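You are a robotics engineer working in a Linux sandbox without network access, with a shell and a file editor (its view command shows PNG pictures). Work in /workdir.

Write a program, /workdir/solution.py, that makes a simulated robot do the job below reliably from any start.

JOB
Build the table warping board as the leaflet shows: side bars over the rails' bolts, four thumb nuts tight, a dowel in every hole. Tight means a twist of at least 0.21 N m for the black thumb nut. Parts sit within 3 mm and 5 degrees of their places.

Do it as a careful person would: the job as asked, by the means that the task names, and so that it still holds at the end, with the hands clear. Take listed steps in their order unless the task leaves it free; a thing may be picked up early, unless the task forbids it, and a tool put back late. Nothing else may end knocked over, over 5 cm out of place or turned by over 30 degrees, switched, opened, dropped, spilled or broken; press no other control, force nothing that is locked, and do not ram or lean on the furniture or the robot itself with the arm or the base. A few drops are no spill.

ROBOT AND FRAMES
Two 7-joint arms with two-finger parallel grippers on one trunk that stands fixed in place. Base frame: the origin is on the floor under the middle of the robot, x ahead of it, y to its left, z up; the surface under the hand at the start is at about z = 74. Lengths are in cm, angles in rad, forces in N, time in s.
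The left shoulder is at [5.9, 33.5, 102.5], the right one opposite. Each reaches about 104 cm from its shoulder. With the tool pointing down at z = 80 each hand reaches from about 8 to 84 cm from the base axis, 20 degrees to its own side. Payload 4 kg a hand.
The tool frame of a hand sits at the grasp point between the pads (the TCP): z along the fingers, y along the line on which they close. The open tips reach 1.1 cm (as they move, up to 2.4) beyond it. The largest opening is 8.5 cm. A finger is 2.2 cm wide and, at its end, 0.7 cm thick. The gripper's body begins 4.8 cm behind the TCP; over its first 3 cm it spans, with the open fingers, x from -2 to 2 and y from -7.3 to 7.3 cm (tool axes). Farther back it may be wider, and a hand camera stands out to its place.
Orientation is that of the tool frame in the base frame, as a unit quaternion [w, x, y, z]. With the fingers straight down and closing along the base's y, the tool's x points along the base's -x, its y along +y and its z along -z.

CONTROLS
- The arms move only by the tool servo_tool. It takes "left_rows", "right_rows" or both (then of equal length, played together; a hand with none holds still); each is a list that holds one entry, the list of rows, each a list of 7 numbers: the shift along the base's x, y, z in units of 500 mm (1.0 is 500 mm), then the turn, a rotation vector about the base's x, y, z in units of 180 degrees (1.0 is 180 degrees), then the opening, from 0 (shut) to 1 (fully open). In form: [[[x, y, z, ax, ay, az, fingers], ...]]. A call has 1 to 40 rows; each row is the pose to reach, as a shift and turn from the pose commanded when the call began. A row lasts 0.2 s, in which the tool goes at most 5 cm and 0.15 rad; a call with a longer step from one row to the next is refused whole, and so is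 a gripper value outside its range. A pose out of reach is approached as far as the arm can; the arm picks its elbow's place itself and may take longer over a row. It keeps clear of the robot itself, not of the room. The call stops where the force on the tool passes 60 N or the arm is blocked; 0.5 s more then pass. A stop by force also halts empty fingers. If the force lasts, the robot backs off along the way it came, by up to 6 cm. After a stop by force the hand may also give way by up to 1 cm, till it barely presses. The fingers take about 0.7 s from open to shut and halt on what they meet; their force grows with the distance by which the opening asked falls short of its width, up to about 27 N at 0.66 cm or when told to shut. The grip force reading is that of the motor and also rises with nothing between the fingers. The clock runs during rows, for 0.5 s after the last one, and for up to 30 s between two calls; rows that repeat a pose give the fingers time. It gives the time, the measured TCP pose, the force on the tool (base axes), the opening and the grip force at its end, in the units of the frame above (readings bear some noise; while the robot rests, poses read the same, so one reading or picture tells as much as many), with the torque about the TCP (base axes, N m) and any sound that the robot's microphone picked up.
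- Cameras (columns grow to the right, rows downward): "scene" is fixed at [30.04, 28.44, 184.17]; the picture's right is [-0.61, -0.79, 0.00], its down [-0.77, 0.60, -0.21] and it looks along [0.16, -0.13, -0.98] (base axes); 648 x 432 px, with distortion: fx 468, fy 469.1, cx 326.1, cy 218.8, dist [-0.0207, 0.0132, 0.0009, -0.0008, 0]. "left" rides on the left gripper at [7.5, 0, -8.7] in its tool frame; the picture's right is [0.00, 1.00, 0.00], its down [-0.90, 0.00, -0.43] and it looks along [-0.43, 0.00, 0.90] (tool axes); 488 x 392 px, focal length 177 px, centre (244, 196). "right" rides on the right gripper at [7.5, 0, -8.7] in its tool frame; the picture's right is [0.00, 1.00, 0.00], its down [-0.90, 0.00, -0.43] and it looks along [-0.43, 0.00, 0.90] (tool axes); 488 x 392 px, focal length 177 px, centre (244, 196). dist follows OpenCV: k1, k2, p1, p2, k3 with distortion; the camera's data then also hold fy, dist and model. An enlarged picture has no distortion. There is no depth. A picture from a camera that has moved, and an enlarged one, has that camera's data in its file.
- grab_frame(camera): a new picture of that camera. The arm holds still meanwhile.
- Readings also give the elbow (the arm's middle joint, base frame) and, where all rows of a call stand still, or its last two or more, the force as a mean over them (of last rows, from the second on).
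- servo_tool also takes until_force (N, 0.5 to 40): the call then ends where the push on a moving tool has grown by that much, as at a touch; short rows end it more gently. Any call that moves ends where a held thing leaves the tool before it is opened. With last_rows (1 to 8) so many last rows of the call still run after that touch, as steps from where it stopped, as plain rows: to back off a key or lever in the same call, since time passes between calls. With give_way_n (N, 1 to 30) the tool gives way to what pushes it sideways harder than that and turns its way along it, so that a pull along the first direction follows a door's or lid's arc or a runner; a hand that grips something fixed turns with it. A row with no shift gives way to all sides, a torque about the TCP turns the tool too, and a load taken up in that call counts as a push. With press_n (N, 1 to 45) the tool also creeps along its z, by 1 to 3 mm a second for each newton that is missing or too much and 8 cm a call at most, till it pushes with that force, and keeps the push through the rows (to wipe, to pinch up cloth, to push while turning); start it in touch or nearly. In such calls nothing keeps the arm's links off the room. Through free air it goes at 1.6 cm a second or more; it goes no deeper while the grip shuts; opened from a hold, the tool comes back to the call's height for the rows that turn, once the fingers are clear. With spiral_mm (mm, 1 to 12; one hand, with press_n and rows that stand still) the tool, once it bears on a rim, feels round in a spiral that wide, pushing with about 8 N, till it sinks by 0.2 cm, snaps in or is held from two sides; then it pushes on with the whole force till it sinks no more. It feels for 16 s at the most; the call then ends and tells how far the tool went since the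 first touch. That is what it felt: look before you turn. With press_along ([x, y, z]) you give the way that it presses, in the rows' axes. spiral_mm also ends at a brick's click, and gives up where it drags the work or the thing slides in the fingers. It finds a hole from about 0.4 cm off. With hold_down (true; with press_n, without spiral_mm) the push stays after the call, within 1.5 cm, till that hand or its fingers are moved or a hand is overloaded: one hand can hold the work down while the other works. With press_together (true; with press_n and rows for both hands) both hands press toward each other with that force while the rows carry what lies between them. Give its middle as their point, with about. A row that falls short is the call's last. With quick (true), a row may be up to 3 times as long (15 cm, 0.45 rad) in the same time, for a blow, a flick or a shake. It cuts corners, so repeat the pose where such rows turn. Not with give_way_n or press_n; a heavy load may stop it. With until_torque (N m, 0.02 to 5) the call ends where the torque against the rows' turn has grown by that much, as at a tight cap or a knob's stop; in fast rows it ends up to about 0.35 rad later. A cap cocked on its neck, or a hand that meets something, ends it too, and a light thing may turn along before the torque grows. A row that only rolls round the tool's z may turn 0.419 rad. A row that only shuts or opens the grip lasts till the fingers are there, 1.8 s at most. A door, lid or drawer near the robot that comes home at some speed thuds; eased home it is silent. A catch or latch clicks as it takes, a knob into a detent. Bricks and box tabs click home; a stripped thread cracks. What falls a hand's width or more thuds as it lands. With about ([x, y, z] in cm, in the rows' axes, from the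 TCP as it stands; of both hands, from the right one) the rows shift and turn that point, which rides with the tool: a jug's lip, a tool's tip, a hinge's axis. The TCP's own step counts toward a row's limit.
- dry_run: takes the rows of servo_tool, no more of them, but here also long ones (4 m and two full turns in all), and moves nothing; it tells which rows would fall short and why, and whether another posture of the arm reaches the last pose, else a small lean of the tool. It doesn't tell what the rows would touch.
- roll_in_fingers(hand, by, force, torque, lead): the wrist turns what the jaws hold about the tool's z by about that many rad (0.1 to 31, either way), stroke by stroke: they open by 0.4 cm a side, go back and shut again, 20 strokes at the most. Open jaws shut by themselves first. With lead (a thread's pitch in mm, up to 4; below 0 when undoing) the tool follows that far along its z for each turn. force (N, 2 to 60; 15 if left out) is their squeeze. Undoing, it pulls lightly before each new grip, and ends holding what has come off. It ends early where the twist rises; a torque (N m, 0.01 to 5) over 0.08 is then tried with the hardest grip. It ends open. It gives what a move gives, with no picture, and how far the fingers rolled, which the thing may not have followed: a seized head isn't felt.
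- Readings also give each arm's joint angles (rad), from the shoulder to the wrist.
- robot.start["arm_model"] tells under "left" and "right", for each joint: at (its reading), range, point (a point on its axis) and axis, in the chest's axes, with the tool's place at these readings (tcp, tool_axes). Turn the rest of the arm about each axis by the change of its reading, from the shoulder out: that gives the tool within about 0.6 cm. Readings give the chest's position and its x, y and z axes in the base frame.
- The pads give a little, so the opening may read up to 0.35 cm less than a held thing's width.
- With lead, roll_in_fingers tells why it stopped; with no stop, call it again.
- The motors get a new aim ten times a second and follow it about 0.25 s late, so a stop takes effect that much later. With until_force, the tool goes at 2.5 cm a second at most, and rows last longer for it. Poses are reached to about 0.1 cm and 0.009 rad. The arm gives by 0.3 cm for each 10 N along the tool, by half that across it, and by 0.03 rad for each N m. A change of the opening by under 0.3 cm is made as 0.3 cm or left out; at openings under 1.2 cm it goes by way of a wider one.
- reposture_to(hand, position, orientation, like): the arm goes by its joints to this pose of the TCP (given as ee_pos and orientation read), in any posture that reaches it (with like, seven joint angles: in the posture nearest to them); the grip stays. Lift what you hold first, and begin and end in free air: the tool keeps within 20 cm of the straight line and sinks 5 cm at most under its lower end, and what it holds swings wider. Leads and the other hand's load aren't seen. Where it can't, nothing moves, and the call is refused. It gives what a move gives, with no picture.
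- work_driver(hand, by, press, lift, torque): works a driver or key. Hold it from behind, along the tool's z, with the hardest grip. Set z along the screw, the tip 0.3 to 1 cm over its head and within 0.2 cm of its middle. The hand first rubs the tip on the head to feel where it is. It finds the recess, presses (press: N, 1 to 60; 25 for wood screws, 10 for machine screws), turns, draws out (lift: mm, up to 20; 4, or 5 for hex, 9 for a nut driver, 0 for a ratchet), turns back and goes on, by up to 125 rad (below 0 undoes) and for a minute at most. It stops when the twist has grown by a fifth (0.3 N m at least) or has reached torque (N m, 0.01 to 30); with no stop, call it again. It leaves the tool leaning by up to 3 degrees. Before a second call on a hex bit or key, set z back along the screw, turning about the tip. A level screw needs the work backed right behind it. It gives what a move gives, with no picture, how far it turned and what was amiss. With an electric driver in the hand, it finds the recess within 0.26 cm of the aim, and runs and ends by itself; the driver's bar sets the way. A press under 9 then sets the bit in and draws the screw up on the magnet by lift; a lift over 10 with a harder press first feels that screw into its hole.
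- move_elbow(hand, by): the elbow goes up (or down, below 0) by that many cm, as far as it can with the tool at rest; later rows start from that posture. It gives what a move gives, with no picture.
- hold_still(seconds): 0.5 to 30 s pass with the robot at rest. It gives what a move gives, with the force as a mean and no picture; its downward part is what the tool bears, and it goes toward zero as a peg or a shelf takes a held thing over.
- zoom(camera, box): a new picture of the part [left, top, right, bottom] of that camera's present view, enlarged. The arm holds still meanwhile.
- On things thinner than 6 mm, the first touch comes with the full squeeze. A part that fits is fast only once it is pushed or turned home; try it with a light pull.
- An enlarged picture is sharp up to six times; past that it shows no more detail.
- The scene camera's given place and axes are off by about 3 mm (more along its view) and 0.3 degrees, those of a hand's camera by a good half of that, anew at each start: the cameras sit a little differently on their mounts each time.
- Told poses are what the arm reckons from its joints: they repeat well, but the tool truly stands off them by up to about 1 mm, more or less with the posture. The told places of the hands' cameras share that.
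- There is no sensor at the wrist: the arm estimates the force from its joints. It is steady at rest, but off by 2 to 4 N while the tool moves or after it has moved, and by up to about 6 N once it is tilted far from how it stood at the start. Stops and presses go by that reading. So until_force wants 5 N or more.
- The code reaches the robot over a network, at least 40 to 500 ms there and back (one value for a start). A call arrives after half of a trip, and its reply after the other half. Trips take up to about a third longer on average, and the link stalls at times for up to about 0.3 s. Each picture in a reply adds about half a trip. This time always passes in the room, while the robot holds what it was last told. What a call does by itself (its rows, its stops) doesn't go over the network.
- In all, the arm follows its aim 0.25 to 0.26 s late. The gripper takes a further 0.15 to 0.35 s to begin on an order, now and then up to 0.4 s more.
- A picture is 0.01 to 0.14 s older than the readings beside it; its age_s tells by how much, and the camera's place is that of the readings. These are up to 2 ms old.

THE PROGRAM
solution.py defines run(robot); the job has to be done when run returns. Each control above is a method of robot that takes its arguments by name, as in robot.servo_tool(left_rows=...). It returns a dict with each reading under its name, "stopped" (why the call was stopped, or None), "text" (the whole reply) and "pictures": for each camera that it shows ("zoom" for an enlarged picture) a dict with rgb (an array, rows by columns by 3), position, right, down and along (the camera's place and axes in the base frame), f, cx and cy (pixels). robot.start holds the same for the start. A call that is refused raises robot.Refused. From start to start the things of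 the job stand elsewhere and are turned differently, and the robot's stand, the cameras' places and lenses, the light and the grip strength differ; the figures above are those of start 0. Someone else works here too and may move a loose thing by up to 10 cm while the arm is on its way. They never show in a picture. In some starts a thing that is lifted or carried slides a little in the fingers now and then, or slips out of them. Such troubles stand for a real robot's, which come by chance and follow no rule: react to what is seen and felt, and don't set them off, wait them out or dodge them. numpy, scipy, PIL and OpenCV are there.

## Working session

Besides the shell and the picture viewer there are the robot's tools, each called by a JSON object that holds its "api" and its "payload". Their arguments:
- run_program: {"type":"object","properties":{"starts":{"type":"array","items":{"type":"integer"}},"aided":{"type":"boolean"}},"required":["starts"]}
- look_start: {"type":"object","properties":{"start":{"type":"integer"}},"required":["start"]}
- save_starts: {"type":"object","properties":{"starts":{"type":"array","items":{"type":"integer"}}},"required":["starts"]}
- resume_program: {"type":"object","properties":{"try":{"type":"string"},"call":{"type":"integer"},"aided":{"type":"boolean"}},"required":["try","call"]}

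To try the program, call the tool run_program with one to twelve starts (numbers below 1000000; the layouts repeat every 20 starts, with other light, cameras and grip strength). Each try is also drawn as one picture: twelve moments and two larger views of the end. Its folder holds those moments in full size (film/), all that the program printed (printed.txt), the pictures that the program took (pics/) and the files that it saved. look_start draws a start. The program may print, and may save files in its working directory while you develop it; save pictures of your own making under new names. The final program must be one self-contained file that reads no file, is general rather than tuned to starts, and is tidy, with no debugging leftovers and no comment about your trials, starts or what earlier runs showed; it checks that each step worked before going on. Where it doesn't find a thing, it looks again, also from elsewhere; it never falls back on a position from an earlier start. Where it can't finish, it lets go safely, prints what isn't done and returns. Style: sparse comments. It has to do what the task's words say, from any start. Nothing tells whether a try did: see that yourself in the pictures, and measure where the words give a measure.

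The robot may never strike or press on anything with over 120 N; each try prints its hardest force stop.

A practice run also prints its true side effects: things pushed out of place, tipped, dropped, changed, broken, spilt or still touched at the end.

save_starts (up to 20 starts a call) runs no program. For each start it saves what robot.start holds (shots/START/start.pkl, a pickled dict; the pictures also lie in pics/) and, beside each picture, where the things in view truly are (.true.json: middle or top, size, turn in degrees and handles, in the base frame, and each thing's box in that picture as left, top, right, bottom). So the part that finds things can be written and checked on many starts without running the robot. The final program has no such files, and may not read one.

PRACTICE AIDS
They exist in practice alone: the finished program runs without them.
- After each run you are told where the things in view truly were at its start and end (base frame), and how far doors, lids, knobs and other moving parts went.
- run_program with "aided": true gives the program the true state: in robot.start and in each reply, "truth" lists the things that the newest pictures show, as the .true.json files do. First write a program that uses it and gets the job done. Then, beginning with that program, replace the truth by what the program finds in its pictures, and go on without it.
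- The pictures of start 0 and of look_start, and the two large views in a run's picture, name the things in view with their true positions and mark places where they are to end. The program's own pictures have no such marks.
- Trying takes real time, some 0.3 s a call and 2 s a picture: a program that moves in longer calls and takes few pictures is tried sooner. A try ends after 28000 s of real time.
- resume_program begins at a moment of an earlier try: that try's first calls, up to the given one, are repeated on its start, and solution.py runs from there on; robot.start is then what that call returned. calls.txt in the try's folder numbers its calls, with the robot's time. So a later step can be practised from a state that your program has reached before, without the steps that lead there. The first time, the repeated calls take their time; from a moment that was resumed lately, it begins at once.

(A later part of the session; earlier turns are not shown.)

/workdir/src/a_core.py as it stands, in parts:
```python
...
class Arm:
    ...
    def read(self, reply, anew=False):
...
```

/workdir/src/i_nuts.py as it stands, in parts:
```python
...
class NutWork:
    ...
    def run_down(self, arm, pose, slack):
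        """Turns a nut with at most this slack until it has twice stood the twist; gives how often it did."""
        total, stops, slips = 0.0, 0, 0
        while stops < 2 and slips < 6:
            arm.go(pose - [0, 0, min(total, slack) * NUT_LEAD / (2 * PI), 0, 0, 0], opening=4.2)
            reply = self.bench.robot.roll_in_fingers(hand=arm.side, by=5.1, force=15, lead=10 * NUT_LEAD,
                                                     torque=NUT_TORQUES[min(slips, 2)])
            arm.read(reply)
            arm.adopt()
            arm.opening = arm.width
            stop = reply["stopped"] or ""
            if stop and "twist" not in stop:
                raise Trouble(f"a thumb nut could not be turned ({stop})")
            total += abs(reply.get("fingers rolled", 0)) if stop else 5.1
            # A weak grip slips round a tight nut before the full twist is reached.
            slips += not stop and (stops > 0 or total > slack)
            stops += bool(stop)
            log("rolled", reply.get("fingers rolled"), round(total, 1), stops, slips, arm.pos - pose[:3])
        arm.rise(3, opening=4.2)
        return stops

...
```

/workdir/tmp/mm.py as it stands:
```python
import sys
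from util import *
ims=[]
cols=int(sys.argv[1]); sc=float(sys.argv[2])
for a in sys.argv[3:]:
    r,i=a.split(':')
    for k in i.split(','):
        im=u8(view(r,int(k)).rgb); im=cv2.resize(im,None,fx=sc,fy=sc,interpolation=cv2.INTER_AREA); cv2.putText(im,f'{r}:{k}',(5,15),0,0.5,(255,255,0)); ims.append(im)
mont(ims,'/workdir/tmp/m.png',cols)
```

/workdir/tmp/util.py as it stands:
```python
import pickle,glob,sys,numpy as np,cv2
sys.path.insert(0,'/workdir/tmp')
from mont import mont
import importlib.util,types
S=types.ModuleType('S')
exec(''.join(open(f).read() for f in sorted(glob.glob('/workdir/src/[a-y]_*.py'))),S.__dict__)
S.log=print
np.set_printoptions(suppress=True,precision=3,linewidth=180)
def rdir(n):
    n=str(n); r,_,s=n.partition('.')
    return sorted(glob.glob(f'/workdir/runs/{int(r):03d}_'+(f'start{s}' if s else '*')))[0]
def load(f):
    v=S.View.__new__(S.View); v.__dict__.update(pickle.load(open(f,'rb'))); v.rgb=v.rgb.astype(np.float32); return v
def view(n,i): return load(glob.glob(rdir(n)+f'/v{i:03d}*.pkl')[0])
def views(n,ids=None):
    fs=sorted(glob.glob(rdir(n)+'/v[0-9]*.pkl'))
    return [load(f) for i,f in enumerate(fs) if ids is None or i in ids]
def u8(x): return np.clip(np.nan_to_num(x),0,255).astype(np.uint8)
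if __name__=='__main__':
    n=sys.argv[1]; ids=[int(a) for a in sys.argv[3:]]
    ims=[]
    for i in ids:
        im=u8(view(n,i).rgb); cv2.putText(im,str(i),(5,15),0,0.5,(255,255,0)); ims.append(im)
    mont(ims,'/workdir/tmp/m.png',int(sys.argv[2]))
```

```bash
cd /workdir && n=$(grep -n "TROUBLE the left hand did not get" runs/031_start14/log.txt | head -1 | cut -d: -f1); sed -n "$((n-32)),$((n+6))p" runs/031_start14/log.txt | cut -c1-330; grep -c "TROUBLE the left hand did not get" runs/031_start*/log.txt
```

```text
  [1117] l [36.63 -2.56 79.01] [75.1  0.   0. ] F [-1.4 -0.7  0.3] M [0.19, -0.16, -0.01] w 4.25 j [ 0.6  0.8 -0.5  1.7  0.5  0.7  0.6]
  [1119] l [36.67 -2.55 77.4 ] [75.1  0.   0. ] F [-0.7 -0.3 -0.9] M [0.11, -0.06, -0.04] w 4.25 j [ 0.6  0.8 -0.4  1.8  0.5  0.7  0.5]
  [1121] l [36.67 -2.55 77.41] [75.1  0.   0. ] F [-0.7 -0.3 -0.7] M [0.11, -0.06, -0.05] w 2.81 j [ 0.6  0.8 -0.4  1.8  0.5  0.7  0.5]
carry 23 [81.9, 81.9, 81.9, 80.5, 81.5, 81.5, 81.5, 81.5, 81.5, 80.5, 80.1, 80.1, 80.1, 80.1, 80.1, 80.1, 80.1, 80.1, 80.1, 81.2, 81.5, 81.5, 81.5]
  [1122] l [36.63 -2.56 82.04] [75.1  0.   0. ] F [-1.2  0.2 -2.1] M [-0.06, -0.19, -0.14] w 2.81 j [ 0.5  0.7 -0.5  1.7  0.4  0.8  0.6]
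  [1128] l [28.16 39.5  81.51] [195.3  -0.5  -0.1] F [-0.6 -1.6 -1.6] M [0.28, -0.08, 0.02] w 2.81 j [-0.3  0.3  0.   2.5 -0.   0.3  0. ]
  [1128] l [28.26 39.53 81.37] [195.1  -0.3  -0.2] F [-0.5 -1.4 -1.4] M [0.19, -0.05, -0.06] w 2.81 j [-0.3  0.3  0.   2.5 -0.   0.3  0. ]
  view 101 call 380
in hand [ 0.01 -0.01 -0.01] 0.007 0.95 [-1.9 -0.5  3.7]
bolt [-0.05  0.11  0.  ] 0.86
  [1130] l [30.1  40.13 80.49] [195.1  -0.4   0.3] F [ 0.3 -1.  -2. ] M [0.0, 0.07, -0.09] w 2.81 j [-0.3  0.4 -0.   2.4 -0.   0.3  0. ]
settled 0 0.03
  [1131] l [30.12 40.15 79.85] [195.1  -0.3   0.4] F [ 0.  -0.3 -0.2] M [-0.08, 0.0, 0.01] w 2.81 j [-0.3  0.4 -0.   2.5 -0.   0.3  0. ] stopped in row 6 (left hand): the force on the tool changed by as much as was asked; the commanded pose now lies on the row's line, as far along as the tool got
  [1132] l [30.12 40.15 79.85] [195.1  -0.4   0.4] F [ 0.3 -0.3 -0.1] M [-0.08, 0.04, 0.01] w 2.81 j [-0.3  0.4 -0.   2.5 -0.   0.3  0. ] stopped in row 3 (left hand): the force on the tool changed by as much as was asked; the commanded pose now lies on the row's line, as far along as the tool got
nut down -0.22006319457096302
  view 102 call 384
in hand [ 0.03 -0.01 -0.05] 0.005 1.0 [-0.02  0.    2.13]
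  [1134] l [30.12 40.15 79.85] [195.1  -0.4   0.4] F [ 0.1 -0.6 -0.8] M [-0.05, 0.04, 0.0] w 4.0 j [-0.3  0.4 -0.   2.5 -0.   0.3  0. ]
  [1135] l [30.07 40.12 82.84] [194.9  -0.3   0.4] F [-0.9 -0.9 -1.8] M [0.09, -0.09, -0.16] w 4.0 j [-0.3  0.3 -0.   2.4 -0.   0.4  0. ]
  [1136] l [24.84 38.54 93.57] [195.1  -0.3  -0. ] F [-0.3 -0.1 -0.8] M [0.16, -0.11, -0.14] w 8.51 j [-0.3 -0.1 -0.   2.4 -0.   0.9  0. ]
  view 103 call 388
nut 1 [30.1  40.09 78.47] 0.83
  [1138] l [17.42 43.45 93.56] [194.9  -0.2   0.3] F [ 0.7  0.4 -1.3] M [0.08, 0.0, -0.12] w 8.51 j [-0.4 -0.2  0.2  2.4  0.1  0.9  0.4]
  view 104 call 390
nut 2 [30.1  40.1  78.49] 0.027 0.84
on bolt [-0.06  0.06  2.09]
  [1141] l [30.15 40.06 81.63] [264.   -0.2  -0.3] F [ 0.6 -0.9 -0.8] M [0.13, 0.08, -0.01] w 4.22 j [-0.3  0.3 -0.   2.4  0.   0.4 -1.2]
  [1143] l [30.09 40.14 79.84] [264.   -0.1  -0.2] F [ 0.7 -0.4 -0.9] M [0.06, 0.05, 0.02] w 4.22 j [-0.3  0.4 -0.   2.5  0.   0.3 -1.2]
  [1143] l [30.1  40.14 79.86] [264.   -0.1  -0.2] F [ 0.7 -0.4 -0.9] M [0.06, 0.05, 0.03] w 4.22 j [-0.3  0.4 -0.   2.5  0.   0.3 -1.2]
  [1155] l [30.06 40.09 79.81] [332.   0.   0.] F [ 0.2 -0.6 -1.2] M [0.31, 0.04, 0.03] w 4.03 j [-1.1  0.7 -1.1  2.4  1.1  0.7  2.7] fingers rolled: 5.096 strokes: 2
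rolled 5.096 5.1 0 0 [-0.04 -0.01 -0.04]
  [1158] l [30.01 39.99 79.79] [276.9   0.1   0.1] F [ 0.4  0.  -1. ] M [-0.02, -0.01, 0.0] w 4.33 j [-0.9  1.7 -2.1  2.4  1.3  2.   3.1] left hand out of reach, approached as far as the arm can: row 8 (row 8: joint 6, 7 at its end (1 is at the shoulder); short by 0.1 cm and 0.087 rad)
TROUBLE the left hand did not get where it should (out of reach)
  [1160] l [30.   40.   90.52] [276.9   0.1   0.1] F [-0.5 -1.2  0. ] M [0.26, 0.03, -0.02] w 4.33 j [-0.9  1.5 -2.3  2.3  1.   2.   3.1]
  [1161] l [29.88 39.76 94.08] [277.    0.1   0.1] F [ 0.1 -0.4 -1.2] M [0.1, 0.09, -0.2] w 4.33 j [-0.9  1.4 -2.4  2.2  0.9  2.   3.1] left hand out of reach, approached as far as the arm can: row 2 (row 2: joint 6, 7 at its end (1 is at the shoulder); short by 1.9 cm and 0.0 rad)
  [1162] l [29.96 39.8  94.58] [294.9   0.4   0.2] F [-0.5 -0.7 -2.1] M [0.09, -0.05, -0.13] w 4.33 j [-1.   1.3 -2.3  2.2  0.9  2.   2.8]
  [1165] l [ 39.95  33.49 112.01] [345.2  -0.1   0.1] F [-0.1 -0.4  0. ] M [0.13, 0.0, -0.03] w 4.33 j [-1.   0.7 -1.9  1.5  0.7  1.8  2.5]
  [1173] l [ 39.98  33.47 111.97] [180.   -0.1   0.1] F [ 0.  -0.2 -0.9] M [-0.08, 0.12, -0.06] w 4.33 j [-0.1  0.1 -0.1  1.6  0.   1.5  0. ]
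unwound [-0.14  0.07 -0.13  1.55  0.01  1.52  0.01]
runs/031_start14/log.txt:7
runs/031_start16/log.txt:0
runs/031_start17/log.txt:7
runs/031_start8/log.txt:14
```

```bash
cd /workdir && for r in 031_start16 031_start8 031_start17; do echo == $r; grep -B1 -A2 "fingers rolled" runs/$r/log.txt | grep -v -E "^rolled|^--" | cut -c1-150 | sed 's/F \[.*w /w /' | awk 'NR<=5 || (NR>=60 && NR<=66)'; ./lg $r | grep -n -E "TROUBLE the left hand did|STATE" | head -24 | cut -c1-30| tr '\n' ' '; done; grep -h "fingers rolled" runs/029_start11/log.txt | cut -c1-150 | sed 's/F \[.*w /w /' | tail -12
```

```text
== 031_start16
  [336] r [49.52  0.9  79.95] [286.6  -0.1   0.1] w 4.25 j [ 0.4  0.9 -0.6  1.4  0.6  1.   0.8]
  [358] r [49.43  0.86 79.87] [174.7  -0.1   0.1] w 3.92 j [ 0.6  0.8 -0.   1.4  0.   0.9 -0.8] fingers roll
  [362] r [49.56  0.88 79.88] [286.8  -0.1   0.2] w 4.25 j [ 0.4  0.9 -0.5  1.4  0.5  0.9  0.8]
  [383] r [49.52  0.86 79.81] [174.8   0.    0.1] w 4.2 j [ 0.7  0.8  0.   1.4  0.   0.9 -0.8] fingers rolled: 5
  [387] r [49.52  0.87 79.83] [286.8  -0.    0.3] w 4.2 j [ 0.4  0.9 -0.5  1.4  0.5  0.9  0.8]
  [1175] l [48.9  32.82 79.26] [248.2  -0.3   0.2] w 4.05 j [ 0.2  0.7  0.3  1.9 -0.3  0.6 -0.9] fingers roll
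  [1176] l [48.95 32.84 82.32] [248.2  -0.3   0.2] w 4.05 j [ 0.2  0.6  0.3  1.9 -0.3  0.7 -0.9]
  [1263] r [24.87 32.39 79.89] [322.6  -0.4  -0.1] w 4.2 j [ 1.2  1.2 -0.3  0.7  0.3  1.3  1.1]
  [1286] r [24.8  32.29 79.85] [210.6  -0.3   0.2] w 3.92 j [ 1.3  1.1  0.   0.7 -0.   1.3 -0.7] fingers rol
  [1290] r [24.9  32.28 79.8 ] [322.2   0.1   0.1] w 4.25 j [ 1.2  1.2 -0.3  0.8  0.3  1.3  1.1]
  [1311] r [24.8  32.29 79.71] [209.9   0.1  -0.3] w 4.2 j [ 1.3  1.1  0.   0.8 -0.   1.2 -0.8] fingers rolle
  [1315] r [24.96 32.31 79.7 ] [322.9  -0.3   0.1] w 4.2 j [ 1.2  1.2 -0.3  0.7  0.3  1.3  1.1]
48:STATE 129 53:STATE 153 83:STATE 214 112:STATE 273 141:STATE 330 175:STATE 412 186:STATE 432 201:STATE 489 214:STATE 517 225:STATE 538 236:STATE 559 260:STATE 674 278:STATE 719 295:STATE 786 321:STATE 839 344:STATE 947 362:STATE 991 373:STATE 1013 385:STATE 1053 403:STATE 1100 417:STATE 1147 445:STATE 1228 463:STATE 1292 476:STATE 1322 == 031_start8
  [402] r [54.24  9.02 79.79] [290.2   0.    0. ] w 4.24 j [ 0.5  1.1 -0.7  1.   0.7  1.2  0.9]
  [424] r [54.2   8.93 79.75] [178.1   0.1   0.3] w 3.87 j [ 0.7  1.  -0.1  1.   0.1  1.1 -0.8] fingers rolle
  [428] r [54.29  9.02 79.67] [290.1  -0.   -0.3] w 4.2 j [ 0.5  1.1 -0.5  1.   0.5  1.2  0.9]
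  [451] r [54.26  9.07 79.64] [177.8  -0.1   0.1] w 4.16 j [ 0.7  1.  -0.1  1.   0.1  1.1 -0.8] fingers rolle
  [455] r [54.35  8.89 79.45] [290.2  -0.    0.2] w 4.16 j [ 0.5  1.1 -0.5  1.   0.5  1.2  1. ]
  [1350] l [54.56 40.99 79.28] [257.9  -0.1  -0.2] w 4.08 j [ 0.1  0.8  0.4  1.7 -0.3  0.8 -0.9]
  [1368] l [54.6 41.  79.3] [139.4  -0.   -0.1] w 4.2 j [-0.3  0.8 -0.2  1.7  0.2  0.7  0.7] fingers rolled: 
  [1372] l [54.49 41.08 79.21] [258.1  -0.3   0. ] w 4.2 j [ 0.   0.8  0.3  1.7 -0.4  0.8 -0.9]
  [1385] l [54.48 41.09 79.25] [256.8  -0.3   0. ] w 4.16 j [ 0.   0.8  0.3  1.7 -0.3  0.8 -0.9] fingers roll
  [1386] l [54.49 41.1  82.3 ] [256.7  -0.2   0.1] w 4.16 j [ 0.1  0.7  0.4  1.7 -0.3  0.8 -0.9]
  [1488] l [30.44 41.33 79.79] [266.4  -0.   -0.2] w 4.16 j [-0.3  0.4  0.   2.4 -0.   0.3 -1.2]
  [1500] l [30.45 41.3  79.74] [334.3   0.1  -0.1] w 4.0 j [-1.1  0.7 -1.1  2.4  1.1  0.7  2.7] fingers rol
54:STATE 151 59:STATE 174 89:STATE 239 108:TROUBLE the left hand did  111:STATE 292 117:TROUBLE the left hand did  119:STATE 313 125:TROUBLE the left hand did  127:STATE 334 133:TROUBLE the left hand did  135:STATE 355 141:TROUBLE the left hand did  143:STATE 376 149:TROUBLE the left hand did  151:STATE 397 157:TROUBLE the left hand did  159:STATE 418 169:STATE 435 196:STATE 487 217:TROUBLE the left hand did  221:STATE 547 227:TROUBLE the left hand did  229:STATE 568 235:TROUBLE the left hand did  == 031_start17
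  [748] r [54.91  5.9  79.8 ] [287.5   0.1  -0.2] w 4.22 j [ 0.4  1.1 -0.7  1.1  0.7  1.2  0.8]
  [770] r [54.92  5.85 79.76] [175.5  -0.1  -0.2] w 4.19 j [ 0.6  1.  -0.1  1.1  0.1  1.1 -0.8] fingers rolle
  [774] r [54.92  5.84 79.67] [287.6  -0.3  -0. ] w 4.19 j [ 0.4  1.1 -0.6  1.1  0.5  1.1  0.9]
  [796] r [54.86  5.82 79.69] [175.5   0.    0.3] w 3.93 j [ 0.6  1.  -0.1  1.1  0.1  1.1 -0.8] fingers rolled: 
  [800] r [54.85  5.84 79.59] [287.7   0.    0. ] w 4.22 j [ 0.5  1.  -0.5  1.1  0.5  1.1  0.9]
  [1596] l [30.53 37.52 79.77] [271.   -0.1   0.2] w 4.19 j [-0.8  1.7 -2.1  2.4  1.2  2.1  3.1] left hand o
  [1629] l [30.64 37.53 79.75] [258.2   0.2   0.1] w 4.22 j [-0.2  0.4 -0.1  2.5  0.1  0.3 -1.3]
  [1641] l [30.79 37.61 79.65] [326.1   0.    0. ] w 3.93 j [-0.9  0.7 -1.1  2.4  1.2  0.7  2.7] fingers rolle
  [1644] l [30.55 37.41 79.69] [270.8  -0.2   0.2] w 4.22 j [-0.8  1.7 -2.1  2.4  1.3  2.   3.1] left hand 
  [1678] l [30.76 37.62 79.68] [258.1   0.2   0.1] w 4.19 j [-0.2  0.4 -0.   2.5  0.1  0.3 -1.2]
  [1690] l [30.77 37.65 79.6 ] [326.2   0.    0. ] w 4.19 j [-0.9  0.7 -1.1  2.4  1.2  0.7  2.7] fingers ro
  [1693] l [30.7  37.5  79.58] [271.5   0.1  -0.2] w 4.19 j [-0.8  1.8 -2.1  2.4  1.3  2.1  3.1] left hand o
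133:STATE 357 138:STATE 382 166:STATE 440 193:STATE 493 220:STATE 545 237:TROUBLE the left hand did  242:STATE 592 248:TROUBLE the left hand did  250:STATE 613 256:TROUBLE the left hand did  258:STATE 634 264:TROUBLE the left hand did  267:STATE 655 273:TROUBLE the left hand did  275:STATE 676 281:TROUBLE the left hand did  283:STATE 697 289:TROUBLE the left hand did  291:STATE 718 303:STATE 739 314:STATE 761 334:STATE 814 353:STATE 856 365:STATE 898   [1228] l [54.63 35.31 79.11] [93.6 -0.2 -0.2] w 4.25 j [-0.3  0.8 -0.4  1.7  0.4  0.8  1.2] the twist at the 
  [1246] l [54.6  35.38 79.14] [225.8  -0.3   0. ] w 4.25 j [ 0.1  0.7  0.2  1.7 -0.2  0.7 -0.6] the twist at
  [1332] l [30.63 35.24 79.76] [-39.3  -0.1  -0.2] w 4.13 j [-0.9  0.7 -1.1  2.4  1.2  0.7  2.6]  fingers rol
  [1352] l [30.69 35.28 79.65] [-39.3  -0.2  -0.2] w 4.21 j [-0.8  0.7 -1.   2.4  1.1  0.6  2.7]  fingers roll
  [1374] l [30.66 35.24 79.57] [-39.2  -0.3  -0.1] w 3.94 j [-0.8  0.7 -1.   2.5  1.1  0.6  2.7]  fingers roll
  [1395] l [30.63 35.24 79.52] [-39.7  -0.3  -0. ] w 4.21 j [-0.8  0.7 -1.   2.5  1.2  0.6  2.7]  fingers rolle
  [1416] l [30.61 35.28 79.4 ] [-39.3  -0.1  -0.1] w 3.94 j [-0.8  0.7 -1.   2.5  1.2  0.6  2.7]  fingers rol
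  [1437] l [30.76 35.24 79.32] [-39.3  -0.1  -0.1] w 4.21 j [-0.8  0.7 -1.   2.5  1.2  0.6  2.7]  fingers roll
  [1458] l [30.75 35.22 79.29] [-39.2  -0.3  -0.1] w 3.94 j [-0.8  0.7 -1.   2.5  1.2  0.6  2.7]  fingers rol
  [1486] l [30.71 35.22 79.18] [121.7   0.1  -0.2] w 4.25 j [-0.3  0.4 -0.3  2.5  0.5  0.3  0.6] the twist at t
  [1510] l [30.73 35.36 79.35] [-39.2  -0.1   0.1] w 4.02 j [-0.8  0.7 -1.   2.5  1.2  0.6  2.7]  fingers rol
  [1532] l [30.78 35.25 79.11] [249.    0.1   0.2] w 4.06 j [ 0.1  0.4  0.2  2.5 -0.4  0.2 -0.7] the twist at 
```

```bash
cd /workdir && sed -i 's/            arm.read(reply)\n            arm.adopt()/X/' src/i_nuts.py && python3 - <<'E'
import re
p='src/i_nuts.py'; s=open(p).read()
s=s.replace("            arm.read(reply)\n","            arm.read(reply, anew=True)\n"); open(p,'w').write(s)
E
W=190 ./lg 031_start17 | sed -n '314,460p' | grep -v -E '^carry|^settled|^tops|^rack|^in rack' | tail -75
```

```text
fallen [47.71 14.67 74.67] [49.87 25.46 74.8 ] [1. 1. 1.]
STATE 898
fallen [47.7  14.65 74.69] [49.86 25.43 74.72] [1. 1. 1.]
to hole left 2.8 [47.84 15.35 76.79  4.51  0.65  0.  ] ('head', 1) 103.39117529958972
lies [-0.01  0.03 -0.05] [-0.01  0.03 -0.  ] [1. 1. 1.]
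at fallen 0.045083817777850754
in hand [-0.03 -0.11  0.82] [ 0.52 -0.04  0.16] [0.78 0.94 0.57]
hole [ 0.03 -0.06  0.  ] 1.0
dowel down 1.1844569458927197
pushed -0.1955430541072758
stands [ 0.7   0.09 -0.16] [ 0.03 -0.11 -0.13] [0.51 0.88 0.01]
TROUBLE the dowel does not stand in its hole
frame True [54.83, 21.66, 74.2] -90.33 ('foot', [-0.31, -23.8], -0.01) ('right', [16.03, -11.92], 0.4) ('left', [-15.91, -11.93], 0.52)
stands [-0.27  0.29 -0.39] [ 0.03  0.06 -0.38] [0.29 0.47 0.1 ]
fallen? [np.float32(0.69), np.float32(0.0)]
fallen [54.79 26.53 76.09] [55.31 31.25 86.01] [1.   0.85 0.52]
STATE 955
fallen [54.79 26.56 76.13] [55.31 31.26 86.06] [0.99 0.86 0.55]
to hole left 2.8 [55.43 32.42 86.98  1.46  0.78  0.  ] ('head', 1) 172.09162556672084
lies [ 0.04  0.03 -0.07] [ 0.01  0.04 -0.07] [1.   1.   0.49]
at fallen -0.023534128443301938
in hand [-0.73 -0.28 -0.16] [ 0.18 -0.05  0.2 ] [0.95 0.25 0.62]
hole [1.15 0.29 0.  ] 1.0
dowel down 1.5737432578040114
in hand [ 0.29 -0.1   0.41] [-0.16  0.03  0.22] [0.99 0.96 0.67]
hole [0.01 0.02 0.  ] 0.9
dowel down -0.4564212774098735
pushed -0.4664212774098644
stands [ 0.32 -0.08  0.13] [ 0.04 -0.03  0.13] [1.   0.86 0.9 ]
STATE 994
DOWEL left [ 55.34 -10.44  85.8 ] [138.46   0.  ] 166.4550437031447
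FORCED DROP 11 17
TROUBLE the load is not in the fingers
frame True [55.83, 21.81, 74.32] -91.74 ('foot', [0.1, -23.74], 0.06) ('right', [15.96, -11.9], 0.42) ('left', [-15.85, -13.49], 0.51)
stands [ 0.1  -0.28 -0.31] [ 0.05  0.13 -0.3 ] [0.17 0.49 0.39]
fallen? [np.float32(1.0), np.float32(0.39), np.float32(0.06), np.float32(0.04)]
fallen [34.29 12.74 74.66] [37.61 23.23 74.8 ] [0.93 0.88 1.  ]
STATE 1033
fallen [34.34 12.75 74.68] [37.66 23.24 74.77] [0.93 0.88 1.  ]
to middle left 1.9 [36.93 20.95 76.69  1.26  0.    0.  ] [42.43 24.95 76.86  2.04  0.01  0.  ]
lies [-0.07  0.01 -0.05] [-0.05  0.01 -0.09] [0.98 1.   1.  ]
at fallen -0.09555737600500436
fallen [46.31 17.28 74.7 ] [41.36 27.1  74.81] [1. 1. 1.]
to hole right 2.8 [46.13 17.63 76.72  5.18  0.78  0.  ] ('head', 2) 342.60515894908747
lies [-0.01 -0.02 -0.28] [ 0.01 -0.01 -0.18] [1. 1. 1.]
at fallen -0.017179142256210866
in hand [-0.55 -0.03  0.65] [0.04 0.01 0.09] [0.97 0.92 0.75]
hole [-0.23  0.2   0.  ] 1.0
dowel down 1.3291715081657287
in hand [ 0.14 -0.06 -0.18] [-0.04 -0.01 -0.01] [0.96 0.93 0.77]
hole [-0.02 -0.    0.  ] 1.0
dowel down 1.311686727690244
spiral 0.8516867276902502
pushed -0.5583132723097464
stands [ 0.17  0.55 -0.08] [ 0.31  0.52 -0.08] [0.23 0.06 0.4 ]
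TROUBLE the dowel does not stand in its hole
frame False [55.83, 21.81, 74.32] -91.74 ('foot', [0.1, -23.74], 0.06) ('right', [15.96, -11.9], 0.42) ('left', [-15.85, -13.49], 0.51)
frame False [55.83, 21.81, 74.32] -91.74 ('foot', [0.1, -23.74], 0.06) ('right', [15.96, -11.9], 0.42) ('left', [-15.85, -13.49], 0.51)
located head [56.018, 21.786, 74.501] -91.4 0.032
frame False [56.02, 21.79, 74.5] -91.4 ('foot', [0.1, -23.74], 0.06) ('right', [15.96, -11.9], 0.42) ('left', [-15.85, -13.49], 0.51)
TROUBLE the frame is not where it was
frame False [56.02, 21.79, 74.5] -91.4 ('foot', [0.1, -23.74], 0.06) ('right', [15.96, -11.9], 0.42) ('left', [-15.85, -13.49], 0.51)
frame False [56.02, 21.79, 74.5] -91.4 ('foot', [0.1, -23.74], 0.06) ('right', [15.96, -11.9], 0.42) ('left', [-15.85, -13.49], 0.51)
located head [55.964, 21.855, 74.391] -91.68 0.012
frame False [55.96, 21.86, 74.39] -91.68 ('foot', [0.1, -23.74], 0.06) ('right', [15.96, -11.9], 0.42) ('left', [-15.85, -13.49], 0.51)
TROUBLE the frame is not where it was
frame False [55.96, 21.86, 74.39] -91.68 ('foot', [0.1, -23.74], 0.06) ('right', [15.96, -11.9], 0.42) ('left', [-15.85, -13.49], 0.51)
frame False [55.96, 21.86, 74.39] -91.68 ('foot', [0.1, -23.74], 0.06) ('right', [15.96, -11.9], 0.42) ('left', [-15.85, -13.49], 0.51)
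located head [56.055, 21.83, 74.519] -91.37 0.037
frame False [56.05, 21.83, 74.52] -91.37 ('foot', [0.1, -23.74], 0.06) ('right', [15.96, -11.9], 0.42) ('left', [-15.85, -13.49], 0.51)
TROUBLE the frame is not where it was
frame False [56.05, 21.83, 74.52] -91.37 ('foot', [0.1, -23.74], 0.06) ('right', [15.96, -11.9], 0.42) ('left', [-15.85, -13.49], 0.51)
frame False [56.05, 21.83, 74.52] -91.37 ('foot', [0.1, -23.74], 0.06) ('right', [15.96, -11.9], 0.42) ('left', [-15.85, -13.49], 0.51)
located head [55.986, 21.842, 74.47] -91.29 0.043
frame False [55.99, 21.84, 74.47] -91.29 ('foot', [0.1, -23.74], 0.06) ('right', [15.96, -11.9], 0.42) ('left', [-15.85, -13.49], 0.51)
```

View /workdir/runs/031_start17/film.png

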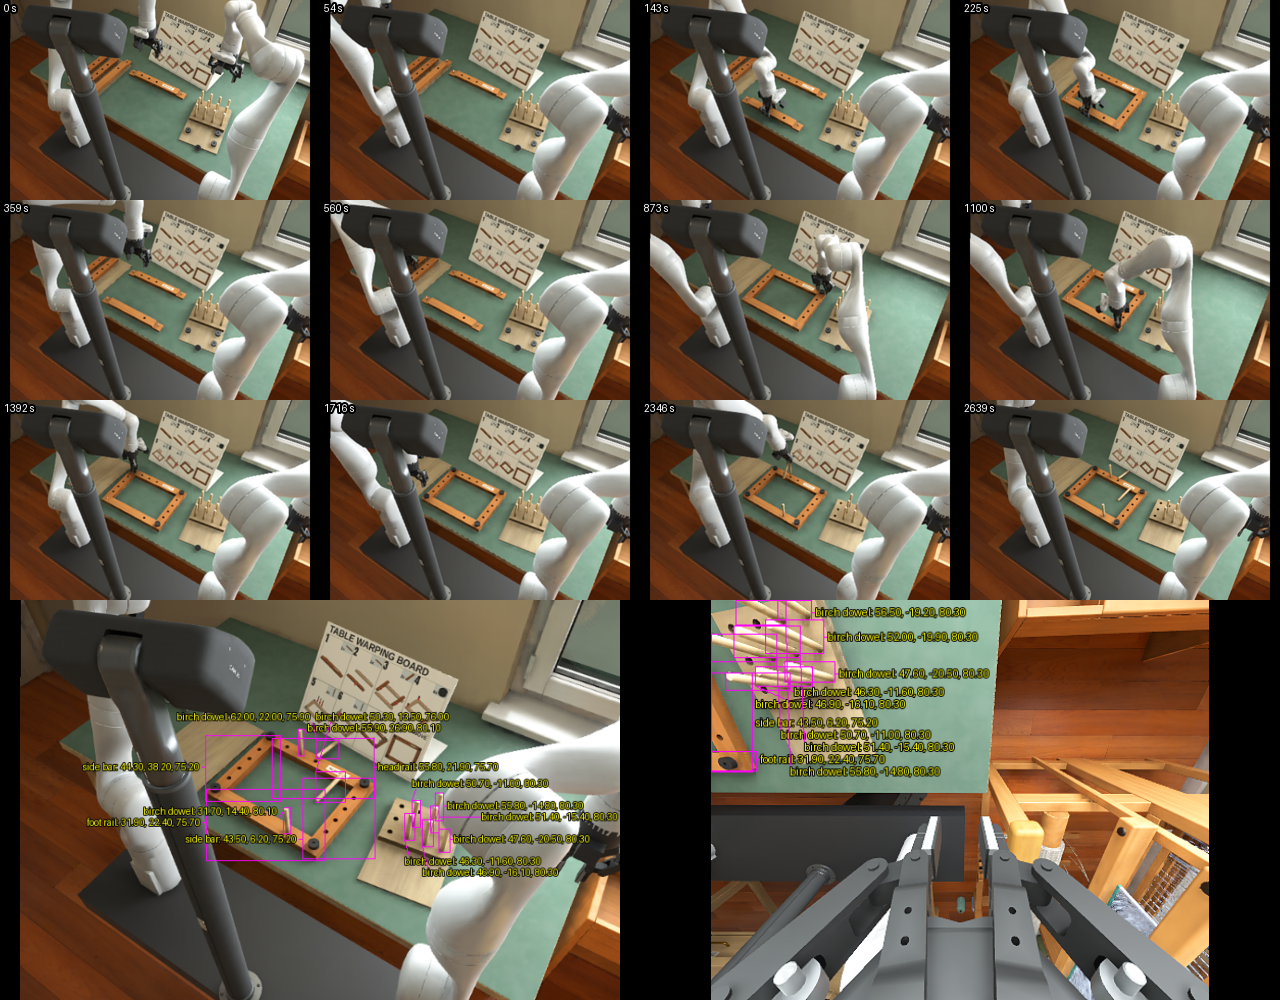

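```bash
cd /workdir && cat src/h_frame.py; W=210 ./lg 031_start17 | sed -n '1,140p' | grep -v -E '^carry|^settled|^tops|^rack|^in rack|^nut\?|^shows'
```

```text
class FrameWork:
    """Lays out the rails and sets the side bars over their bolts."""

    def __init__(self, bench):
        self.bench, self.arm, self.beams = bench, bench.left, bench.beams
        self.site, self.laid, self.homes, self.trim = None, [], {}, np.zeros(3)

    def build(self):
        bench = self.bench
        ground = Ground(TABLE)
        for view in bench.survey():
            ground.add(view)
        bench.find_rack()
        bench.spot_nuts(bench.lookout(bench.rack.mean(0) - [8, 0, 0]))
        attempt(lambda: calibrate(self.arm, bench.locate("right"), CLEAR_HEIGHT), bench.let_go, 3)
        head = bench.locate("head")
        self.site = choose_site(ground, head, bench.rack, bench.arms)
        log("site", self.site.pos, np.degrees(self.site.yaw))
        if "left" in self.beams and self.beams["left"].pos[1] < self.beams["right"].pos[1]:
            self.beams.update(left=self.beams["right"], right=self.beams["left"])
        for _ in range(16):
            if attempt(self.advance, bench.let_go, 6):
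                bench.backdrop = ground.backdrop(head, self.site.pos[0] + 4)
                return
        raise Trouble("the frame does not come together")

    def advance(self):
        """Does the next thing that the frame lacks; tells whether it is complete."""
        bench = self.bench
        in_place = "foot" in self.beams and bench.foot_errors().max() < 1
        if not (in_place and bench.measure_frame(self.arm, self.laid)):
            for name in ("head", "foot", *self.laid):
                bench.locate(name)
        self.laid = [name for name in self.laid if self.seated(name)]
        loose = [name for name in BAR_PLACES if name not in self.laid]
        amiss = self.rail_amiss()
        if amiss:
            rails = np.vstack([self.beams[rail](HEAD.spine()) for rail in ("head", "foot")] + [amiss[1](HEAD.spine())])
            for name in loose:
                if name in self.homes and apart(bench.locate(name)(BAR.spine())[:, None], rails).min() < 4.5:
                    return self.shift(name, self.homes[name])
            return self.shift(*amiss)
        if loose:
            name = loose[0]
            self.homes.setdefault(name, bench.locate(name))
            first, second = self.bolts(name)
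            self.shift(name, Pose.flat((first + second) / 2, np.arctan2(*(first - second)[1::-1])), True)
            self.laid.append(name)
        return not loose

    def bolts(self, bar):
        return np.array([self.beams[rail](BAR_PLACES[bar].pos * [1, 0, 0]) for rail in ("head", "foot")])

    def seated(self, bar):
        ends = self.beams[bar]([[-12, 0, 0], [12, 0, 0]])
        return apart(ends[:, None], self.bolts(bar)).min(0).max() < 0.3 and ends[:, 2].max() < TABLE + 0.6

    def rail_amiss(self):
        """A rail that is not in its place, with that place; None if both are."""
        head = self.beams["head"]
        if not self.laid and (apart(head(HEAD.corners), self.site(HEAD.corners)).max() > 0.7 or head.tilt > 0.012):
            return "head", self.site
        along, across = self.bench.foot_errors()
        if along < 0.15 and across < (0.08, 0.14, 0.25)[len(self.laid)]:
            return None
        if max(along, across) < 0.4 and not self.homes:
            self.trim -= 0.6 * ((head.inverse() * self.beams["foot"]).pos - FOOT_PLACE.pos) * [1, 1, 0]
        return "foot", head * FOOT_PLACE * Pose.flat(self.trim, 0)

    def shift(self, name, goal, over_bolts=False):
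        """Takes a beam to its goal."""
        arm, shape, pose = self.arm, SHAPES[name], self.beams[name]
        goals = [goal, goal * Pose.flat([0, 0, 0], PI)] if shape is BAR else [goal]
        yaws = arm.yaw_near(pose.pos, pose.yaw, PI) + np.array([-PI, 0, PI])

        def strain(option):
            turn = wrap(option[1].yaw - pose.yaw) + option[2]
            ends = option[0] - arm.easy_yaw(pose.pos), option[0] + turn - arm.easy_yaw(goal.pos)
            return np.abs(ends).max() + 0.2 * abs(turn)

        yaw, goal, extra = min(itertools.product(yaws, goals, (0, -2 * PI, 2 * PI)), key=strain)
        held = self.pick(name, yaw)
        end = arm.pose_for(goal, held, yaw + wrap(goal.yaw - pose.yaw) + extra)
        if name == "foot" and self.laid:
            arm.go(end, speed=2)
        else:
            self.carry(name, held, end)
            held = arm.hand.inverse() * fit_held_beam(arm.look(arm.pos - UP, 9), shape, arm.hand * held)
            self.set_down(shape, goal, held, over_bolts)
        self.beams[name] = goal
        arm.grip(5.0)
        arm.rise(5)

    def pick(self, name, yaw):
        """Grips a beam by its middle, or near that where there is more room; gives its pose in the hand."""
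        arm, shape, pose = self.arm, SHAPES[name], self.beams[name]
        pose = pose if pose.tilt > 0.02 else Pose.flat(pose.pos, pose.yaw)
        axes = pose.axes @ tool_axes((PI * round(wrap(yaw - pose.yaw) / PI), 0, 0))
        angles, obstacles = tool_angles(axes, yaw), self.bench.obstacles(skip=name)

        def worth(option):
            tips = pose([option[0], 0, 0.85])
            reach = arm.reach_margin(tips + tip_depth(4) * UP, angles)
            return min(clearance(hand_skin(option[1]), tips, angles, obstacles), reach, 0.3) - 0.02 * abs(option[0])

        offset, opening = max(itertools.product((0, 2, -2, 4, -4, 6, -6), (5.6, 4.7)), key=worth)
        tips = pose([offset, 0, 0.85])
        grasp = tips - tip_depth(4) * axes[:, 2]
        arm.go(np.r_[grasp - 3 * axes[:, 2], angles], CLEAR_HEIGHT, opening=opening)
        if not shows(arm.look(tips, 9), shape, pose):
            raise Trouble(f"the {shape.name} has moved")
        if arm.lower(grasp, speed=2.5, force=8) > 0.4:
            raise Trouble(f"something is in the way at the {shape.name}")
        arm.grip(0)
        arm.check_hold(4.0, shape.name)
        held = arm.hand.inverse() * pose
        return Pose(held.pos * [1, 0, 1], np.round(held.axes))

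    def carry(self, name, held, end):
        """Carries a beam to above its goal, and turns it where the frame leaves room."""
        arm, shape = self.arm, SHAPES[name]
        start, legs = np.r_[arm.aim[:4], 0, 0], []
        turning = abs(end[3] - start[3]) > 0.7
        if turning or abs(end[1] - start[1]) > 15:
            x, y, _ = self.site([0, -16, 0])
            y = y if turning else end[1]
            legs = [np.r_[x, start[1:]], np.r_[x, y, start[2:]], np.r_[x, y, end[2:]]]
        along = np.arange(-shape.length / 2, shape.length / 2 + 0.1)
        try:
            self.bench.carry(arm, held([(x, y, 0) for x in along for y in (-2, 2)]), [[start, *legs, end]], name)
        finally:
            self.beams[name] = Pose.flat(at_height(arm.hand(held.pos), TABLE), (arm.hand * held).yaw)

    def set_down(self, shape, goal, held, over_bolts):
        arm = self.arm
        target = arm.pose_for(goal, held)
        hover = 0.4 + (BOLT_TOP - LAP) * over_bolts
        arm.settle(target + [0, 0, hover, 0, 0, 0], held(shape.spine()[[0, -1]]), 0.05, speed=6)
        gap = arm.lower(target[2] - 0.3, speed=1.2) - 0.3
        log("down", gap)
        for _ in range(2):
            if over_bolts and arm.pos[2] > target[2] + 0.4:
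                arm.move(press_n=10, spiral_mm=3, rest=2)
                log("spiral", arm.pos[2] - target[2])
located right [43.65, 60.947, 74.854] 177.6 0.001
calib 28 [-0.14 -0.09  0.23 -0.   -0.    0.    0.05  0.19 -0.23 -0.  ] 0.021988952388402302
located head [54.753, 21.859, 74.341] -89.0 0.01
site [54.75 21.86 74.34] -89.00466789933033
located head [54.683, 21.898, 74.095] -89.14 0.001
located foot [43.104, 46.754, 74.646] -2.42 0.003
held 0.9615384615384616 [-0.03  0.02  0.03] 0.0015836934287959588
down -0.01320463432903124
frame True [54.69, 21.89, 74.11] -89.11 ('foot', [-0.13, -23.88], -0.17)
held 0.8653846153846154 [ 0.13  0.02 -0.05] 0.0019411139918762222
down -0.025557907204489527
frame True [54.7, 21.85, 74.15] -89.1 ('foot', [-0.09, -24.0], -0.09)
located right [43.392, 53.822, 74.647] 177.58 0.004
held 0.9736842105263158 [ 0.05 -0.02 -0.  ] 0.010758108941660254
down -0.09103719166987218
frame True [54.65, 21.85, 74.18] -89.12 ('foot', [-0.1, -23.95], 0.02) ('right', [15.95, -11.98], -0.24)
located left [43.614, 60.791, 74.658] 177.53 0.001
held 0.9736842105263158 [ 0.02 -0.02 -0.03] 0.007203388496075925
down 1.0426854529887748
spiral -0.16731454701121606
frame True [54.61, 21.81, 74.21] -88.9 ('foot', [-0.29, -23.96], -0.06) ('right', [15.9, -12.0], -0.73) ('left', [-16.11, -11.91], -0.27)
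frame False [54.61, 21.81, 74.21] -88.9 ('foot', [0.08, -24.07], 0.0) ('right', [15.9, -12.0], -0.73) ('left', [-16.11, -11.91], -0.27)
located head [54.741, 21.799, 74.496] -88.54 0.035
located foot [31.046, 21.65, 75.286] -88.61 0.028
located right [42.997, 5.587, 74.106] -178.63 0.004
located left [42.302, 37.733, 74.102] -178.54 0.002
located right [42.956, 5.658, 74.115] -178.64 0.003
TROUBLE the load is not in the fingers
frame False [54.74, 21.8, 74.5] -88.54 ('foot', [-0.43, -23.69], -0.07)
located head [54.696, 21.9, 74.42] -88.95 0.007
located foot [30.987, 21.708, 75.327] -88.37 0.036
located right [42.938, 5.565, 74.095] -178.75 0.0
held 0.9473684210526315 [ 0.02 -0.02 -0.06] 0.012300269818798008
down -0.0024545670490453975
frame False [54.7, 21.9, 74.42] -88.95 ('foot', [-0.24, -23.71], 0.58)
located head [54.646, 21.921, 74.19] -89.26 0.009
located foot [31.174, 21.875, 75.809] -87.81 0.075
located right [43.363, 53.899, 74.638] 177.49 0.001
located left [42.303, 37.735, 74.095] -178.58 0.002
held 0.9736842105263158 [ 0.01 -0.02 -0.06] 0.0032920019759253637
down -0.03075386726839041
frame False [54.65, 21.92, 74.19] -89.26 ('foot', [-0.27, -23.47], 1.45)
located head [54.588, 22.048, 74.122] -89.11 0.001
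located foot [30.592, 21.264, 74.055] -89.1 0.002
located right [43.406, 53.87, 74.649] 177.48 0.0
located left [43.634, 60.748, 74.666] 177.32 0.001
held 0.9615384615384616 [-0.06  0.02  0.02] 0.001560847374916698
down -0.05785068335260063
frame True [54.61, 21.98, 74.14] -89.05 ('foot', [-0.1, -24.0], 0.16)
located right [43.368, 53.852, 74.636] 177.49 0.001
held 0.9473684210526315 [-0.04 -0.01  0.  ] 0.004328110627340785
down -0.08559304443606947
frame True [54.58, 21.96, 74.21] -89.08 ('foot', [-0.14, -23.97], 0.21) ('right', [15.94, -11.96], -0.29)
located left [43.648, 60.742, 74.657] 177.26 0.001
held 0.9473684210526315 [ 0.02 -0.02 -0.03] 0.011883950170646947
down -0.17049417374370818
frame False [54.58, 21.96, 74.21] -89.08 ('foot', [-0.14, -23.97], 0.21) ('right', [15.94, -11.96], -0.29) ('left', [-16.07, -12.01], -0.32)
located head [54.702, 21.937, 74.41] -88.86 0.023
located foot [31.244, 22.306, 76.1] -89.12 0.002
located right [42.948, 5.771, 74.073] -179.32 0.001
located left [42.292, 37.783, 74.05] -179.31 0.003
located right [42.92, 5.779, 74.072] -179.4 0.003
held 0.9736842105263158 [ 0.01 -0.02 -0.03] 0.01322340406573302
down 0.0015889905014432881
frame False [54.7, 21.94, 74.41] -88.86 ('foot', [-0.8, -23.45], -0.26)
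located head [54.678, 22.004, 74.208] -89.28 0.009
located foot [31.334, 22.423, 76.45] -89.06 0.007
located right [43.462, 53.853, 74.643] 177.61 0.003
located left [42.314, 37.771, 74.045] -179.26 0.003
held 0.9473684210526315 [-0.06 -0.02 -0.01] 0.005621087065832623
down -0.02011080773822299
frame False [54.68, 22.0, 74.21] -89.28 ('foot', [-0.73, -23.34], 0.22)
located head [54.652, 21.972, 74.11] -89.15 0.001
located foot [30.621, 21.6, 74.037] -89.13 0.002
located right [43.465, 53.825, 74.628] 177.58 0.0
held 0.9605263157894737 [ 0.02 -0.02 -0.39] 0.010165906024205933
down -0.030131081981355112
frame True [54.65, 21.93, 74.19] -89.13 ('foot', [-0.06, -23.91], -0.02) ('right', [16.0, -11.98], 0.05)
located left [43.648, 60.799, 74.656] 177.43 0.0
held 0.9736842105263158 [ 0.03 -0.02 -0.03] 0.006616690715252661
down -0.1444386857335928
frame True [54.66, 21.89, 74.14] -89.4 ('foot', [0.01, -23.92], -0.0) ('right', [16.01, -11.96], 0.29) ('left', [-15.9, -11.93], 0.1)
STATE 357
located right [42.886, 5.69, 74.029] -179.08 0.004
calib 28 [ 0.08  0.02 -0.1   0.   -0.    0.   -0.01 -0.05 -0.08  0.  ] 0.031332645147714416
STATE 382
frame True [54.68, 21.88, 74.14] -89.38 ('foot', [0.01, -23.92], 0.04) ('right', [16.01, -11.97], 0.28) ('left', [-15.9, -11.93], 0.11)
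nut 1 [ 42.96 -21.35  76.05] 0.99
```

```bash
cd /workdir && grep -n -E "^frame|^located|view" runs/031_start17/log.txt | grep -B1 -E "frame|located" | grep -v "^--" | cut -d: -f2- | cut -c1-60 | paste - - | awk '{print $2,$5,$6,$7,$8,$9,$10}' | head -50 | tr '\n' ';'
```

```text
13 located right [43.65, 60.947, 74.854] 177.6;21 located head [54.753, 21.859, 74.341] -89.0;22 located head [54.683, 21.898, 74.095] -89.14;23 located foot [43.104, 46.754, 74.646] -2.42;26 frame True [54.69, 21.89, 74.11] -89.11;29 frame True [54.7, 21.85, 74.15] -89.1;30 located right [43.392, 53.822, 74.647] 177.58;33 frame True [54.65, 21.85, 74.18] -89.12;34 located left [43.614, 60.791, 74.658] 177.53;37 frame True [54.61, 21.81, 74.21] -88.9;39 frame False [54.61, 21.81, 74.21] -88.9;40 located head [54.741, 21.799, 74.496] -88.54;43 located foot [31.046, 21.65, 75.286] -88.61;44 located right [42.997, 5.587, 74.106] -178.63;45 located left [42.302, 37.733, 74.102] -178.54;46 located right [42.956, 5.658, 74.115] -178.64;48 frame False [54.74, 21.8, 74.5] -88.54;49 located head [54.696, 21.9, 74.42] -88.95;50 located foot [30.987, 21.708, 75.327] -88.37;51 located right [42.938, 5.565, 74.095] -178.75;54 frame False [54.7, 21.9, 74.42] -88.95;55 located head [54.646, 21.921, 74.19] -89.26;56 located foot [31.174, 21.875, 75.809] -87.81;57 located right [43.363, 53.899, 74.638] 177.49;58 located left [42.303, 37.735, 74.095] -178.58;61 frame False [54.65, 21.92, 74.19] -89.26;62 located head [54.588, 22.048, 74.122] -89.11;65 located foot [30.592, 21.264, 74.055] -89.1;66 located right [43.406, 53.87, 74.649] 177.48;67 located left [43.634, 60.748, 74.666] 177.32;70 frame True [54.61, 21.98, 74.14] -89.05;71 located right [43.368, 53.852, 74.636] 177.49;74 frame True [54.58, 21.96, 74.21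] -89.08;75 located left [43.648, 60.742, 74.657] 177.26;78 frame False [54.58, 21.96, 74.21] -89.08;79 located head [54.702, 21.937, 74.41] -88.86;80 located foot [31.244, 22.306, 76.1] -89.12;81 located right [42.948, 5.771, 74.073] -179.32;82 located left [42.292, 37.783, 74.05] -179.31;83 located right [42.92, 5.779, 74.072] -179.4;86 frame False [54.7, 21.94, 74.41] -88.86;87 located head [54.678, 22.004, 74.208] -89.28;88 located foot [31.334, 22.423, 76.45] -89.06;89 located right [43.462, 53.853, 74.643] 177.61;90 located left [42.314, 37.771, 74.045] -179.26;93 frame False [54.68, 22.0, 74.21] -89.28;94 located head [54.652, 21.972, 74.11] -89.15;97 located foot [30.621, 21.6, 74.037] -89.13;98 located right [43.465, 53.825, 74.628] 177.58;101 frame True [54.65, 21.93, 74.19] -89.13;
```

```bash
cd /workdir/tmp && python3 mm.py 3 0.9 31.17:37,39,43,78,80,79
```

```text
(no output)
```

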